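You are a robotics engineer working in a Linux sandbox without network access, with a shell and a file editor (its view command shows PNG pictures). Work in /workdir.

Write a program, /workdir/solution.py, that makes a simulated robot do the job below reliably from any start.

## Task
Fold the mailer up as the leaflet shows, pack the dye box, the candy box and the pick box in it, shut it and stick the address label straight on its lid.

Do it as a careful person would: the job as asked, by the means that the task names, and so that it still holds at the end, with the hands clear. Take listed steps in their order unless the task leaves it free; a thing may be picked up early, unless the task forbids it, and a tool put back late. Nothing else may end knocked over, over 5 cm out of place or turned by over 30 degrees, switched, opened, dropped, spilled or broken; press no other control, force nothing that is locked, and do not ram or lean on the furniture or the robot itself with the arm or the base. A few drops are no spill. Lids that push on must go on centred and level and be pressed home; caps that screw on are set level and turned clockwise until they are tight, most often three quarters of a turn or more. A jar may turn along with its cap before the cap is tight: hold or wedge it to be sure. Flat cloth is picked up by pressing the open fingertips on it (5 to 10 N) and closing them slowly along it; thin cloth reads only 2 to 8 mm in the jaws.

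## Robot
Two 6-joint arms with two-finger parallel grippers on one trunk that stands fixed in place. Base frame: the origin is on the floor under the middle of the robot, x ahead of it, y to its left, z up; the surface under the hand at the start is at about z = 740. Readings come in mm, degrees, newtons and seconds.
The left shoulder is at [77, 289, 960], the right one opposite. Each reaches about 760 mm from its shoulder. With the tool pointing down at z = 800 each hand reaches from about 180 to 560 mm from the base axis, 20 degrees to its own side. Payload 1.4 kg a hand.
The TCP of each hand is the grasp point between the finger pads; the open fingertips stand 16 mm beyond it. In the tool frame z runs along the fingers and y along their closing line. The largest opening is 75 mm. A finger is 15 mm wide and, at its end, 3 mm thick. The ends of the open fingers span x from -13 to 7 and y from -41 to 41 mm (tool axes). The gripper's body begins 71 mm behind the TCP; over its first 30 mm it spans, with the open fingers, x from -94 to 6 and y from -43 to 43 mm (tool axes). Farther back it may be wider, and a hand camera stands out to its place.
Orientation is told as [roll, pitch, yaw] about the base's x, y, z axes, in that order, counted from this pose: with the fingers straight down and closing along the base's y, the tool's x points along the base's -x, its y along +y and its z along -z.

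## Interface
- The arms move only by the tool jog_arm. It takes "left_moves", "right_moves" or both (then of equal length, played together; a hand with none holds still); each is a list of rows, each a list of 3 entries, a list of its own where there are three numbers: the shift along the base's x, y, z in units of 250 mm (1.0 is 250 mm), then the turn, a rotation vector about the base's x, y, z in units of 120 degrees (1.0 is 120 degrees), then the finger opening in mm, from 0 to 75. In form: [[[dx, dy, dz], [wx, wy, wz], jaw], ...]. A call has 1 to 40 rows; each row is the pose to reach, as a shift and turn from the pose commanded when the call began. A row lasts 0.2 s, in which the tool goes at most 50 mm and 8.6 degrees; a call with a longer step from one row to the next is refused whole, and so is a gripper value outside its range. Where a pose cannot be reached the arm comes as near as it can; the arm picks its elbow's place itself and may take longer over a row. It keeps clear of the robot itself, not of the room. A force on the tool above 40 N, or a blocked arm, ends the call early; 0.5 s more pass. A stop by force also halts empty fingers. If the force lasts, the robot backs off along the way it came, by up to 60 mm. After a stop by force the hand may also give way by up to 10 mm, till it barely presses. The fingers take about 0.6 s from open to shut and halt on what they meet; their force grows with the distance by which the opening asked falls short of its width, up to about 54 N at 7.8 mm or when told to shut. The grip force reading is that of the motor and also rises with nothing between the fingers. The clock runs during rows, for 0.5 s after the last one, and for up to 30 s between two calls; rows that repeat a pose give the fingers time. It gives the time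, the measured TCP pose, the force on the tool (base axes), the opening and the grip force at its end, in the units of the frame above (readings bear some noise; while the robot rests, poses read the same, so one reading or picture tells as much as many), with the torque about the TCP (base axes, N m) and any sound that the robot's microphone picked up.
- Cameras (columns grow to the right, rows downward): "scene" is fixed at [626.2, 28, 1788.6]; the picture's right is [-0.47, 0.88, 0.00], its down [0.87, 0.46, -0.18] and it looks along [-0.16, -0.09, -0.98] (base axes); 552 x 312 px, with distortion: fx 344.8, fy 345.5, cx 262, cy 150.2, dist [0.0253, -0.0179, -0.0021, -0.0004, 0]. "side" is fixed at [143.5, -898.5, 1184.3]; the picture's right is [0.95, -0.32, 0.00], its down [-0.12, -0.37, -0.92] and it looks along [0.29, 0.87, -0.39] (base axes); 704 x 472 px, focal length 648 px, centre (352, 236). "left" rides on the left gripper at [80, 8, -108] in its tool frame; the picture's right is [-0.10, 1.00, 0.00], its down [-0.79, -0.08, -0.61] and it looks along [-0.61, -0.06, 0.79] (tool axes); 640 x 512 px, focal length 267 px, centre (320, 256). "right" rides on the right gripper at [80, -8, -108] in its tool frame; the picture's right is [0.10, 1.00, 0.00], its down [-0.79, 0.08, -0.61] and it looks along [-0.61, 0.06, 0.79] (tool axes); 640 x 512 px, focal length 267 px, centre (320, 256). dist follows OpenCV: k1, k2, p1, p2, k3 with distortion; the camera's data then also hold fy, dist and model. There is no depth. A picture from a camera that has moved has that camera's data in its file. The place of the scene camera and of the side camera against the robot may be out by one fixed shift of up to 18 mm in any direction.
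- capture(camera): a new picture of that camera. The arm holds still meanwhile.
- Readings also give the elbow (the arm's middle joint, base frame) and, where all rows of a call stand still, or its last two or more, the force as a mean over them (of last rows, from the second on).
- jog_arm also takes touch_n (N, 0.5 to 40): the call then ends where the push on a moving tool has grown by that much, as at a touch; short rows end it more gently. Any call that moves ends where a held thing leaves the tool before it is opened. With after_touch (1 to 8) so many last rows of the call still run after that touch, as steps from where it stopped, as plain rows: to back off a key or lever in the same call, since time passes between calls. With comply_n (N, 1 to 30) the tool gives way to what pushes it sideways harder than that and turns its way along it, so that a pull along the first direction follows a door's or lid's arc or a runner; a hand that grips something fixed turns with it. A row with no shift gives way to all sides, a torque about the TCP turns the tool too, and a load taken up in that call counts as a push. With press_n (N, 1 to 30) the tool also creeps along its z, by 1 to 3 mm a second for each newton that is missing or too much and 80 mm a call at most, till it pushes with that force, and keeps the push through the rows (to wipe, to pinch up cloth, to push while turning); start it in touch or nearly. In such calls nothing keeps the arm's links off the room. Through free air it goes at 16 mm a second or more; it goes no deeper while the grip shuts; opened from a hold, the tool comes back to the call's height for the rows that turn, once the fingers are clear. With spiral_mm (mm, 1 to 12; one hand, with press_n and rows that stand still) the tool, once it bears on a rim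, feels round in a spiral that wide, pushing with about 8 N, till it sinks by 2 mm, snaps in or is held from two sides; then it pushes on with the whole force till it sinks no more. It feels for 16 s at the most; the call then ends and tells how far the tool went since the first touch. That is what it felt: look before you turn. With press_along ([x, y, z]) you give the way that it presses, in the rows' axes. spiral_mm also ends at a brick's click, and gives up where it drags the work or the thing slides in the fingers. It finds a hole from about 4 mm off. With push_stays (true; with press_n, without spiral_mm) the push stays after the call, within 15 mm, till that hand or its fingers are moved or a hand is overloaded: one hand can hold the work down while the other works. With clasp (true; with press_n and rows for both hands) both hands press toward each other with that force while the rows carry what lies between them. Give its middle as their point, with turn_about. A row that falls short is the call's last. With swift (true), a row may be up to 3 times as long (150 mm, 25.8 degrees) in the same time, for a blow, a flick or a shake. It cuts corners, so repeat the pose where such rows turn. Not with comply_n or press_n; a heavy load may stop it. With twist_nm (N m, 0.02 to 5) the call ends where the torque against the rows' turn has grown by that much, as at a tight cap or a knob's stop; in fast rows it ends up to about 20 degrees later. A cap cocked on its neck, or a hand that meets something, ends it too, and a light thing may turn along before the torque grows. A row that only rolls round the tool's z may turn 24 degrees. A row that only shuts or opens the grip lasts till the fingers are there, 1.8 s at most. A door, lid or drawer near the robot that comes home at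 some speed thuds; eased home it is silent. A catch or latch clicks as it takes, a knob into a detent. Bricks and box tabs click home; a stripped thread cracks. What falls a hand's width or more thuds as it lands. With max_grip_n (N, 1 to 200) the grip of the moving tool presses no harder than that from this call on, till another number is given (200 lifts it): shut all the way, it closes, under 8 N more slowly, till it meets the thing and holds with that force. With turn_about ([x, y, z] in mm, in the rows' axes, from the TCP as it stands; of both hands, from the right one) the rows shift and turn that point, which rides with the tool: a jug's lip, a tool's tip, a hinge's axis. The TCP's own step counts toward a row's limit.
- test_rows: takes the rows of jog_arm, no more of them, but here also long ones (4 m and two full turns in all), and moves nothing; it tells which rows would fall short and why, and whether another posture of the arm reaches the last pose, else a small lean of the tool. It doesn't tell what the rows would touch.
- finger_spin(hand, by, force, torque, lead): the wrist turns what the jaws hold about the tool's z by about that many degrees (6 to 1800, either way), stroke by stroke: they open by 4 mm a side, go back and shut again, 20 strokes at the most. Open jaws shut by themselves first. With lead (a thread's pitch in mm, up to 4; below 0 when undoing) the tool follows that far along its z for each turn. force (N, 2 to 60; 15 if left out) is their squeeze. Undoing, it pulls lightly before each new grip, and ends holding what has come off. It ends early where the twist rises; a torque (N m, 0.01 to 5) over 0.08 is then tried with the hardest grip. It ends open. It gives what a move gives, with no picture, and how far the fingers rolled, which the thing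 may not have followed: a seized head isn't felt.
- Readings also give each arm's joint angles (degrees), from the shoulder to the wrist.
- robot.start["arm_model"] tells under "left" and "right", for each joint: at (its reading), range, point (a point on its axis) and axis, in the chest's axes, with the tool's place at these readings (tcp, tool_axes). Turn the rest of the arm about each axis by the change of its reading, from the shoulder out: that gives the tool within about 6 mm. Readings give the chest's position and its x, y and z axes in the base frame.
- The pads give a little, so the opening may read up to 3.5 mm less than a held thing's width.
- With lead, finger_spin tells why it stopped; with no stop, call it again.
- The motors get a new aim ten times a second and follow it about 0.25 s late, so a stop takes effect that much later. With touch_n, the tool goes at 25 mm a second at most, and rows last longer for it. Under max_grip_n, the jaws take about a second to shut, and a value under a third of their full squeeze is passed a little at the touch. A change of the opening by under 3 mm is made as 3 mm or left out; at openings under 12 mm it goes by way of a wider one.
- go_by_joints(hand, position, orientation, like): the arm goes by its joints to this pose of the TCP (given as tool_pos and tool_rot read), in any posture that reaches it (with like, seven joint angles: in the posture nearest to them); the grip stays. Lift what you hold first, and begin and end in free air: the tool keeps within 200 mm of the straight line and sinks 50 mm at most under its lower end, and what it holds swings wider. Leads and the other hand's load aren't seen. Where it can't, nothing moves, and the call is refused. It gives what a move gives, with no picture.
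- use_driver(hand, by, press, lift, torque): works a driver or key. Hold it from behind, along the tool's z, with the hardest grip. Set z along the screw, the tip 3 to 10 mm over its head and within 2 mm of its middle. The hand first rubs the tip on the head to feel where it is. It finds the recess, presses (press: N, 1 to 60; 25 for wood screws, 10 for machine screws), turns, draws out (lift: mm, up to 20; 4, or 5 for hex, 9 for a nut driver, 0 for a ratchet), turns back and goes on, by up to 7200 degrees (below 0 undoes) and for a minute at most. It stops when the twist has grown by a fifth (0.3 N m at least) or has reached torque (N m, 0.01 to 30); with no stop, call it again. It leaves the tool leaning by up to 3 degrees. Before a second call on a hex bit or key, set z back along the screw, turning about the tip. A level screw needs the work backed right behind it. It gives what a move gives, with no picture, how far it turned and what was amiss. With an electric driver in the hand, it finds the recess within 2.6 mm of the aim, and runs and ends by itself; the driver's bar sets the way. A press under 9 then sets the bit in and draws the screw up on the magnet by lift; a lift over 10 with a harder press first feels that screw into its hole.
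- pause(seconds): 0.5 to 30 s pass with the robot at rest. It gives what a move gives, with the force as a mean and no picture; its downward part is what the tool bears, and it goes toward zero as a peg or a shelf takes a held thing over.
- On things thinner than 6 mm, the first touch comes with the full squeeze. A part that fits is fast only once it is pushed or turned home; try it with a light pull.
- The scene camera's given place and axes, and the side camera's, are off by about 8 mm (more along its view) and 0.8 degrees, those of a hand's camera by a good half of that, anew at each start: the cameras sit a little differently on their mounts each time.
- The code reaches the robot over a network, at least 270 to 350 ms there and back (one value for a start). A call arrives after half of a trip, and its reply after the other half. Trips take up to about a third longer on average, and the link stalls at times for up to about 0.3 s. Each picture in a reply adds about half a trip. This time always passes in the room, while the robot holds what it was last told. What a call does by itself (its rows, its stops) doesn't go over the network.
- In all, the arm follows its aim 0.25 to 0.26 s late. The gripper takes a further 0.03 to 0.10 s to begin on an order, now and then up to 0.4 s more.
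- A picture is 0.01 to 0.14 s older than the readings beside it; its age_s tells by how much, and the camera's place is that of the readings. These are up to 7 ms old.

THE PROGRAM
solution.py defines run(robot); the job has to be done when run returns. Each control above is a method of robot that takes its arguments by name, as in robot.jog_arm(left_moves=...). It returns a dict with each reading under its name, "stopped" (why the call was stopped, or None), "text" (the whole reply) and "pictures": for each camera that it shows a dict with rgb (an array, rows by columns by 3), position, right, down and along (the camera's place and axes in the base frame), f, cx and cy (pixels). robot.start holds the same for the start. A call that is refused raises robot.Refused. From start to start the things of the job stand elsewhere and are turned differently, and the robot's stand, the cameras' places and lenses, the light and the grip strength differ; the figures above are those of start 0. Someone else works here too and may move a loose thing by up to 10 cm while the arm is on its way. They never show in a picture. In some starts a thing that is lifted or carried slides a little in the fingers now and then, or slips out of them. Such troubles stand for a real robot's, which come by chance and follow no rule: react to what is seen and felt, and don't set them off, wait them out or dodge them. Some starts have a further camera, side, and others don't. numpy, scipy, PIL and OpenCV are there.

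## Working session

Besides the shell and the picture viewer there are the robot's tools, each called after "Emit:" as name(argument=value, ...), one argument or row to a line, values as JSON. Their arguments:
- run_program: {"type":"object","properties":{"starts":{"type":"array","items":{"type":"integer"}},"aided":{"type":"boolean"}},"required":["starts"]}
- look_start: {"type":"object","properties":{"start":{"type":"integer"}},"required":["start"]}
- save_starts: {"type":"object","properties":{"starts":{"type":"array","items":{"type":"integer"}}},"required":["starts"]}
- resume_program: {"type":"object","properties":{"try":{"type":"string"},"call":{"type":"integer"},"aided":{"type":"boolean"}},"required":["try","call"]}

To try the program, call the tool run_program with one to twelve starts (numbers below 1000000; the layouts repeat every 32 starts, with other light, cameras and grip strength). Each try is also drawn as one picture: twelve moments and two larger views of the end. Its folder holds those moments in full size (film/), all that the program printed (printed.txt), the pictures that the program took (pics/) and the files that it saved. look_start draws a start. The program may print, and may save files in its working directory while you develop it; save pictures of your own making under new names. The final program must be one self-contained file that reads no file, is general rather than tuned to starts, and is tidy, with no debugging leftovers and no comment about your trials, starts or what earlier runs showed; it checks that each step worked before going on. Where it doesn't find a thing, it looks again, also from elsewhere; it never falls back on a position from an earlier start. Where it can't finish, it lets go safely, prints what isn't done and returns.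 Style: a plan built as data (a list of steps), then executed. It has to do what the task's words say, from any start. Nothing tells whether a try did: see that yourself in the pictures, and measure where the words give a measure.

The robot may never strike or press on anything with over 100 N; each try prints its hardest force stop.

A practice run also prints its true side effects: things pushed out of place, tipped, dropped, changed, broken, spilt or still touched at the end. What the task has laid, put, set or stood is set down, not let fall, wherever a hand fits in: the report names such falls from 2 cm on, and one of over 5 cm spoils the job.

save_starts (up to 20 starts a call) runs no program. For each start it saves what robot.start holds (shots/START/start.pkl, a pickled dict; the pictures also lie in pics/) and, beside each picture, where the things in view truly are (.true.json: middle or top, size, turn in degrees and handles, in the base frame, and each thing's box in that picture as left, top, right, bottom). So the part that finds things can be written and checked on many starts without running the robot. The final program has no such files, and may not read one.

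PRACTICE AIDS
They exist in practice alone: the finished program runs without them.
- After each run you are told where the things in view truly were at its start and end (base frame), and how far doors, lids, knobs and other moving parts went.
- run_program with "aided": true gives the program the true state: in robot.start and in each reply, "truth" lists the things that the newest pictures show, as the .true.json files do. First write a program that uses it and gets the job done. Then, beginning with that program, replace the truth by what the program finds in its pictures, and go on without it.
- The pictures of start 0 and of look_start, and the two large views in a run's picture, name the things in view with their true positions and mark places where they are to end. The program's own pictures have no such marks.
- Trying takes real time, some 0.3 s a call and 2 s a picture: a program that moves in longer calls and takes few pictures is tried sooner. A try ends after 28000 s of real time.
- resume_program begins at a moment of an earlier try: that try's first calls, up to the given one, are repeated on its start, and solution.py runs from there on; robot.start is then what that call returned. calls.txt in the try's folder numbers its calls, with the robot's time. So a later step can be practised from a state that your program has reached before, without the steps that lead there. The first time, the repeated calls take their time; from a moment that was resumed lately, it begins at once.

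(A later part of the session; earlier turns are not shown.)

Emit:
resume_program(
  try="072_start28",
  call=259,
  aided=true,
)

```text
start 28: the program ran to its end; ended at 555 s after 58 calls; force stops 0; side effects: pk box left back ear is still touched; picture: runs/074_start28/film.png
truly, at the start (base frame, mm): mailer middle [398.0, -48.0, 741.0], turned -91.0 degrees; dye box middle [297.0, 176.0, 748.0], turned -103.0 degrees; mailer inside top [402.0, -48.0, 743.0], turned -91.0 degrees; candy box middle [419.0, 259.0, 748.0], turned -114.0 degrees; pick box middle [312.0, -389.0, 748.0], turned 175.0 degrees; address label middle [557.0, -285.0, 815.0], turned -121.0 degrees; mailer left front ear middle [308.0, 79.0, 741.0], turned to -0.0 degrees (shut 90.0, open 0.0); mailer right front ear middle [303.0, -173.0, 741.0], turned to -0.0 degrees (shut 90.0, open 0.0); mailer right outer wall middle [396.0, -187.0, 741.0], turned to -0.0 degrees (shut 90.0, open 0.0); mailer right wall top middle [395.0, -225.0, 741.0], turned to 0.0 degrees (shut 90.0, open 0.0); mailer left wall top middle [401.0, 128.0, 741.0], turned to 0.0 degrees (shut 90.0, open 0.0); mailer left outer wall middle [400.0, 90.0, 741.0], turned to -0.0 degrees (shut 90.0, open 0.0); mailer right inner wall middle [395.0, -263.0, 741.0], turned to 0.0 degrees (shut 90.0, open 0.0); mailer left inner wall middle [402.0, 166.0, 741.0], turned to 0.0 degrees (shut 90.0, open 0.0); mailer right back ear middle [489.0, -176.0, 741.0], turned to 0.0 degrees (shut 90.0, open 0.0); mailer front wall middle [304.0, -47.0, 741.0], turned to 0.0 degrees (shut 90.0, open 0.0)
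truly, at the end (base frame, mm): mailer middle [364.0, -33.0, 743.0], turned -89.0 degrees; dye box middle [272.0, 265.0, 748.0], turned -103.0 degrees; mailer inside top [368.0, -33.0, 744.0], turned -89.0 degrees; candy box middle [512.0, 267.0, 748.0], turned -1.0 degrees; pick box middle [312.0, -389.0, 748.0], turned 175.0 degrees; address label middle [557.0, -285.0, 815.0], turned -121.0 degrees; mailer left back ear middle [416.0, 70.0, 784.0], turned to 86.3 degrees (shut 90.0, open 0.0); mailer left outer wall middle [362.0, 105.0, 742.0], turned to 1.3 degrees (shut 90.0, open 0.0); mailer right inner wall middle [367.0, -160.0, 831.0], turned to 64.9 degrees (shut 90.0, open 0.0); mailer left wall top middle [362.0, 144.0, 742.0], turned to -0.1 degrees (shut 90.0, open 0.0); mailer right front ear middle [324.0, -140.0, 783.0], turned to 76.4 degrees (shut 90.0, open 0.0); mailer left front ear middle [293.0, 92.0, 773.0], turned to -4.2 degrees (shut 90.0, open 0.0); mailer right wall top middle [367.0, -181.0, 802.0], turned to 14.8 degrees (shut 90.0, open 0.0); mailer back wall middle [441.0, -32.0, 773.0], turned to 59.7 degrees (shut 90.0, open 0.0); mailer left inner wall middle [361.0, 180.0, 752.0], turned to 16.7 degrees (shut 90.0, open 0.0); mailer left lid wing middle [486.0, 88.0, 851.0], turned to 1.1 degrees (shut 90.0, open 0.0)
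truly, parts that move: mailer left front ear turns from 90 (shut) to 0 (open) degrees: -0 at the start, -6.1 to -0 on the way, -4.2 at the end; mailer right front ear turns from 90 (shut) to 0 (open) degrees: -0 at the start, -7.5 to 140.5 on the way, 76.4 at the end; mailer right outer wall turns from 90 (shut) to 0 (open) degrees: -0 at the start, -0 to 95.1 on the way, 52 at the end; mailer right wall top turns from 90 (shut) to 0 (open) degrees: 0 at the start, 0 to 28.3 on the way, 14.8 at the end; mailer left wall top turns from 90 (shut) to 0 (open) degrees: 0 at the start, -0.4 to 0 on the way, -0.1 at the end; mailer left outer wall turns from 90 (shut) to 0 (open) degrees: -0 at the start, -0 to 1.9 on the way, 1.3 at the end; mailer right inner wall turns from 90 (shut) to 0 (open) degrees: 0 at the start, 0 to 111.6 on the way, 64.9 at the end; mailer left inner wall turns from 90 (shut) to 0 (open) degrees: 0 at the start, 0 to 16.7 on the way, 16.7 at the end
  >  t=465 M[355.0, -17.0] -92.0 t0 FW=80 RBE=78 RFE=-8 RIW=17
ear 67,-29,16 67,-29,16 L 5,0 P -2,-1,-6 j0.0 M[354 -17 741] y-92.0 t0 FW=76 LBE=79 LFE=-6 RBE=78 RFE=140
  >  t=493 M[354.0, -17.0] -92.0 t0 FW=76 LBE=79 LFE=-6 LIW=17 RBE=78 RFE=76 RIW=17
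push 79,-62,48 79,-62,48 L 0,12 P 0,0,-0 j0.0 M[354 -17 741] y-92.0 t0 FW=88 LBE=79 LFE=-6 RFE=76 RIW=17
  >  t=503 M[354.0, -17.0] -92.0 t0 FW=80 LBE=79 LFE=-6 LIW=17 RBE=78 RFE=76 RIW=17
  >  t=509 M[355.0, -16.0] -92.0 t0 FW=80 LBE=79 LFE=-6 LIW=17 RBE=78 RFE=76 RIW=17
pinch 106,71,30 108,71,30 L 11,-15 P 1,1,4 j2.0 M[354 -14 742] y-92.0 t0 FW=80 LBE=79 LFE=-6 LIW=17 LLWw=1 RIW=17
up 102,42,34 104,43,34 L 3,14 P -5,12,-26 j2.0 M[339 -13 741] y-92.0 t0 BW=28 FW=80 LBE=87 LFE=-6 LIW=17 LLWw=1 RIW=17
up 99,34,33 101,34,33 L -0,35 P -4,16,-25 j2.0 M[341 -14 741] y-93.0 t0 BW=49 FW=80 LBE=91 LFE=-6 LIW=17 LLWw=1 RBE=78
up 95,39,29 97,39,29 L -0,44 P 2,-10,-1 j2.0 M[354 -18 742] y-92.0 t0 BW=58 FW=80 LBE=90 LFE=-6 LIW=17 LLWw=1 RIW=17
  >  t=525 M[354.0, -18.0] -92.0 t0 BW=58 FW=80 LBE=90 LFE=-6 LIW=17 RBE=78 RFE=76 RIW=17
low 267,-26,4 267,-26,4 L 42,13 P -2,1,-1 j0.0 M[354 -19 742] y-92.0 t0 BW=58 FW=80 LBE=90 LFE=-6 LIW=17 LLWw=1 RIW=17
a 197,-23,80 197,-23,80 L 43,14 P -0,-1,1 j0.0 M[355 -18 743] y-92.0 t1 BW=59 LBE=91 LFE=-6 LLWw=1 LOW=1 RFE=76 RIW=31 ROW=25 RWT=8
b 113,-27,115 159,-18,77 L 42,13 P -5,3,-6 j59.7 M[353 -17 744] y-93.0 t1 BW=59 LBE=92 LFE=-6 LOW=2 RBE=78 RFE=83 RIW=31 ROW=70 RWT=8
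c 65,-28,88 118,-18,47 L 39,13 P -5,3,-9 j67.0 M[353 -17 741] y-93.0 t0 BW=59 LBE=91 LFE=-6 LOW=1 RBE=96 RFE=102 RIW=50 ROW=93 RWT=17
d 49,-26,66 111,-19,42 L 22,14 P 1,1,-8 j67.0 M[354 -17 741] y-93.0 t0 FW=75 LBE=91 LFE=-6 LOW=1 RBE=101 RFE=111 RIW=76 ROW=95 RWT=28
e 51,-24,46 101,-21,37 L 11,14 P 4,2,-16 j50.5 M[354 -17 741] y-93.0 t0 FW=75 LBE=91 LFE=-6 LOW=1 RBE=90 RFE=90 RIW=108 ROW=90 RWT=18
f 60,-24,38 103,-23,33 L 7,14 P 7,3,-22 j43.5 M[354 -17 741] y-93.0 t0 FW=75 LBE=91 LFE=-6 LOW=1 RBE=89 RFE=89 RIW=111 ROW=89 RWT=22
g 61,-27,34 102,-26,31 L 4,13 P -1,7,-35 j41.5 M[354 -17 741] y-93.0 t0 FW=75 LBE=91 LFE=-6 LOW=1 RBE=90 RFE=90 RIW=111 ROW=90 RWT=25
[]
   ! stopped in row 3 (right hand): the held thing left the tool; the commanded pose is now the []
  >  t=554 M[364.0, -33.0] -89.0 t1 BW=60 FW=75 LBE=86 LFE=-4 LIW=17 RBE=90 RFE=76 RIW=65 ROW=52 RWT=15
```

```bash
cd /workdir; ls; wc -l *.py; cat rig.py; cat lib.py
```

```text
__pycache__
calfit.py
chk.py
cl.py
comp.py
geo.py
kin.py
lib.py
montage.py
ms.py
ops.py
ops2.py
ops3.py
ops4.py
ops5.py
ops6.py
pics
probe_an.py
rect.py
rig.py
runs
shots
solution.py
start0
survey.py
tops.py
v
vis.py
   26 calfit.py
   13 chk.py
    9 cl.py
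   28 comp.py
   61 geo.py
   75 kin.py
   85 lib.py
   14 montage.py
    6 ms.py
   80 ops.py
   52 ops2.py
   50 ops3.py
   87 ops4.py
   43 ops5.py
   97 ops6.py
   13 probe_an.py
   21 rect.py
   59 rig.py
    7 solution.py
   12 survey.py
   23 tops.py
  105 vis.py
  966 total
"""aided development rig: poses in the mailer frame"""
from kin import *
TIP=16.
SGN={'right':1,'left':-1}
BASE_R=np.array([[0,-1,0],[-1,0,0],[0,0,-1.]]).T
def orient(s,yaw=0,out=0,back=0): return rv([back,s*out,0])@Rz(s*yaw)@BASE_R
def pose(h,c,Q,u,v,z,yaw=0,out=0,back=0,jaw=0,f=0):
    """tip at (u,v,z), mirrored for the left hand; f=+1 means the outer (yaw 0) or rear (yaw 90) finger"""
    s=SGN[h];R=Q@orient(s,yaw,out,back)
    return A(c[0],c[1],740+6*abs(R[2,0]))+Q@A(s*u,v,z)-R@A(0,-s*f*jaw/2,TIP),R,jaw
class Rig(Dev):
    off=OFF28
    def look(s): s.c,s.Q=s.M()
    def w(s,h,*a,**k):
        p,R,j=pose(h,s.c,s.Q,*a,**k);return (*to_cmd(h,p,R,s.off[h]),j)
    def mv(s,h,*W,**kw):
        return s.go(**{h:[s.w(h,*x) for x in W]},**kw)
    def D(s,h,u,v,z): return s.Q@A(SGN[h]*u,v,z)
    def tip(s,h,f=0):
        p,R=to_true(h,s.pos(h),s.rot(h),s.off[h]);t=(p+R@A(0,-SGN[h]*f*s.jaw[h]/2,TIP)-A(*s.c[:2],740))@s.Q;t[0]*=SGN[h];return t
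    def rel(s,h,d,**kw): return s.go(**{h:(s.cmd[h][0]+d,)},**kw)
    def touch(s,h,depth=35):
        s.resync(h);return s.rel(h,A(0,0,-depth),touch_n=4)
    def land(s,h,u,v,*o,z=0,f=0):
        for dz in(-6,-11):
            s.mv(h,(u,v,z+dz,*o),v=30,hold=1);z0=s.tip(h,f)[2]
            if z0-z-dz>2.5: break
        return z0
    def wv(s,h,x,y,z,yaw,jaw):
        R=Rz(yaw)@R0;return (*to_cmd(h,A(x,y,740+z+TIP),R,s.off[h]),jaw)
    def anchor(s,h):
        p,R=s.pos(h),s.rot(h)
        r=s.r.go_by_joints(hand=h,position=p.tolist(),orientation=to_rpy(R).tolist(),like=s.last[h+'_joint angles']);s.note(r);s.cmd[h]=(p,R)
    def hold(s,h,u,v,*o,n=14):
        s.mv(h,(u,v,60,*o),(u,v,14,*o),hold=1);z0=s.land(h,u,v,*o,z=3);s.mv(h,(u,v,z0-n/2,*o),v=30)
    def up(s,h,dz=50,**kw):
        s.go(**{h:(s.cmd[h][0]+A(0,0,dz),)},v=120,hold=1,**kw)
    def say(s,tag,h=None,f=0):
        print(tag,'t=%.0f'%s.last['time'],*(['tip',s.tip(h,f).round().astype(int),'F',s.force(h).round().astype(int),'j%.1f'%s.last[h+'_opening']] if h else []),s.angles())
    def wf(s,h,a,F,fp=0):
        """waypoint with a push F (mailer frame, mirrored) at finger fp"""
        p,R,j=pose(h,s.c,s.Q,*a);at=p+R@A(0,-SGN[h]*fp*j/2,TIP)
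        return (*to_cmd_f(h,p,R,s.off[h],s.D(h,*F),at),j)
    def ang(s,h):
        p,R=to_true(h,s.pos(h),s.rot(h),s.off[h]);z=R[:,2]@s.Q
        return A(np.degrees(np.arctan2(-z[0]*SGN[h],-z[2])),np.degrees(np.arctan2(z[1],-z[2])))
    def push(s,h,f=0):
        p,R=s.pos(h),s.rot(h);F=est_force(h,*s.cmd[h],p,R,p+R@A(0,-SGN[h]*f*s.last[h+'_opening']/2,TIP))@s.Q;F[0]*=SGN[h];return F
    def say2(s,tag,h):
        j=s.jaw[h];s.jaw[h]=s.last[h+'_opening']
        I=lambda x:','.join('%.0f'%k for k in x);print(tag,'tips',I(s.tip(h,-1)),I(s.tip(h,1)),'lean',I(s.ang(h)),'P',I(s.push(h)),'F',I(s.force(h)),'j%.1f g%.0f'%(s.last[h+'_opening'],s.last[h+'_gripper_force']),s.angles());s.jaw[h]=j
    def settle(s,h,W,N):
        """lower onto something until the push is about N; W(dz) is the waypoint"""
        dz=3.
        for k in range(4):
            s.go(**{h:W(dz)},v=30,hold=1);P=-s.push(h)[2]-3
            if abs(P-N)<3: break
            dz+=np.clip((P-N)/4,-3,3)
        return dz
"""development helpers (not part of the final program)"""
import numpy as np, time, os, pickle, json, re
from scipy.spatial.transform import Rotation as Rot
np.set_printoptions(precision=1,suppress=True,linewidth=200)
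R0=np.diag([-1.,1,-1])
def rpy(r): return Rot.from_euler('xyz',r,degrees=True).as_matrix()@R0
def to_rpy(R): return Rot.from_matrix(R@R0).as_euler('xyz',degrees=True)
def rv(v): return Rot.from_rotvec(np.asarray(v,float),degrees=True).as_matrix()
def logR(R): return Rot.from_matrix(R).as_rotvec(degrees=True)
def Rz(a): return rv([0,0,a])
def A(*a): return np.array(a,float)
HANDS=('left','right')
class Dev:
    def __init__(s,robot):
        s.r=robot; s.last=robot.start; s.T={}; s.log=[]; s.moves=[]
        s.cmd={}; s.jaw={h:s.last[h+'_opening'] for h in HANDS}
        for h in HANDS: s.jaw[h]=min(75,s.jaw[h]); s.sync(h)
        s.note(s.last)
    def pos(s,h): return np.array(s.last[h+'_tool_pos'])
    def rot(s,h): return rpy(s.last[h+'_tool_rot'])
    def force(s,h): return np.array(s.last[h+'_contact_force'])
    def sync(s,h): s.cmd[h]=(s.pos(h),s.rot(h))
    def resync(s,h): s.cmd[h]=(s.pos(h),s.cmd[h][1])
    def note(s,r):
        if 'left_tool_pos' in r: s.last=r
        s.fresh=set()
        for t in r.get('truth',[]) or []: s.T[t['name']]=t; s.fresh.add(t['name'])
    def cap(s,c):
        r=s.r.capture(camera=c); s.note(r)
        p=dict(r['pictures'][c]); s.log.append(dict(cam=c,pic=p,read={k:v for k,v in s.last.items() if k not in('pictures','truth','text')},truth=r.get('truth')))
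        return p
    def save(s): pickle.dump(s.log,open('log.pkl','wb')); pickle.dump(s.moves,open('moves.pkl','wb'))
    def M(s):
        m=s.T['mailer']; return np.array(m['centre']),Rz(m['yaw'])
    def angles(s):
        o=[]
        for k,t in s.T.items():
            if 'now' in t and abs(t['now'])>0.6 and k in s.fresh:
                o.append(''.join(w[0] for w in k.split()[1:]).upper()+('w' if 'wing' in k else '')+'=%.0f'%t['now'])
        m=s.T.get('mailer',{})
        return 'M%s y%s t%s '%(np.array(m.get('centre',[0])).astype(int),m.get('yaw'),m.get('tilt'))+' '.join(sorted(o))
    def go(s,left=None,right=None,v=200,w=40,hold=0,tag=None,**kw):
        """each hand: list of (p,R,jaw) waypoints (None keeps); both lists are played together"""
        W={h:x for h,x in(('left',left),('right',right)) if x is not None}
        W={h:(x if isinstance(x,list) else [x]) for h,x in W.items()}
        n=max(len(x) for x in W.values()); rows={h:[] for h in W}
        cur={h:(*s.cmd[h],s.jaw[h]) for h in W}
        for i in range(n):
            nx={}
            for h,x in W.items():
                q=tuple(x[min(i,len(x)-1)])+(None,None)
                nx[h]=(cur[h][0] if q[0] is None else np.asarray(q[0],float),cur[h][1] if q[1] is None else q[1],cur[h][2] if q[2] is None else q[2])
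            k=int(np.ceil(max(max(np.linalg.norm(nx[h][0]-cur[h][0])/(v*.2),np.linalg.norm(logR(nx[h][1]@cur[h][1].T))/(w*.2),1e-6) for h in W)))
            for h in W:
                d=logR(nx[h][1]@cur[h][1].T)
                for j in range(1,k+1): rows[h].append((cur[h][0]+(nx[h][0]-cur[h][0])*j/k,rv(d*j/k)@cur[h][1],nx[h][2]))
            cur=nx
        for h in W:
            C=[s.clamp(h,p,R) for p,R,j in rows[h]];k=max(abs(c[2]) for c in C)
            if k>3: print('   clamp',h,k)
            rows[h]=[(c[0],c[1],r[2]) for c,r in zip(C,rows[h])];rows[h]+=[rows[h][-1]]*hold
        N=len(next(iter(rows.values())))
        for a in range(0,N,40):
            mv={h+'_moves':[[((p-s.cmd[h][0])/250).tolist(),(logR(R@s.cmd[h][1].T)/120).tolist(),float(j)] for p,R,j in rows[h][a:a+40]] for h in W}
            r=s.r.jog_arm(**mv,**kw); s.note(r)
            odd=[k+': '+str(r[k]) for k in r if not k.startswith(('left_','right_','chest','left joints','right joints','stops so')) and k not in('stopped','text','time','truth','pictures')]
            for h in W:
                part=rows[h][a:a+40];p,R,j=part[-1]; was=s.cmd[h]
                if r['stopped'] or any('reach' in o for o in odd):
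                    m=re.search(r'row (\d+)',str(r['stopped'] or odd));k=min(int(m.group(1)) if m else len(part),len(part))-1
                    p0,Ra=(part[k-1][:2] if k else was);p1,Rb,j=part[k];dd=p1-p0;L=np.linalg.norm(dd)
                    if L>.5:
                        f=(s.pos(h)-p0)@dd/L**2; p=p0+f*dd;R=rv(np.clip(f,0,1)*logR(Rb@Ra.T))@Ra
                    else: p,R=p1,Rb
                    if 'touch_n' not in kw: p=s.pos(h)
                if 'press_n' in kw:
                    al=np.array(kw.get('press_along',R[:,2]),float);al/=np.linalg.norm(al);p=p+al*(al@(s.pos(h)-p)+(.5 if abs(al[2])>.8 else 2)*max(0,-al@s.force(h)))
                s.cmd[h]=(p,R); s.jaw[h]=j
                if 'now the measured' in str(r['stopped']): s.sync(h)
            s.moves.append(dict(cmd=dict(s.cmd),kw=kw,hands=list(W),read={k:v for k,v in r.items() if k not in('pictures','truth','text')}))
            if (r['stopped'] or odd) and not ('touch_n' in kw and 'changed by' in str(r['stopped'])): print('   !',str(r['stopped'])[:90],[o[:160] for o in odd if o[:9]!='stopped i'])
            if r['stopped']: break
        if tag is not None:
            print(tag,'t=%.0f'%r['time'],*['%s p%s e%s F%s'%(h[0],*[x.round().astype(int) for x in(s.pos(h),s.pos(h)-s.cmd[h][0],s.force(h))]) for h in W],'|',s.angles())
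        return r
```

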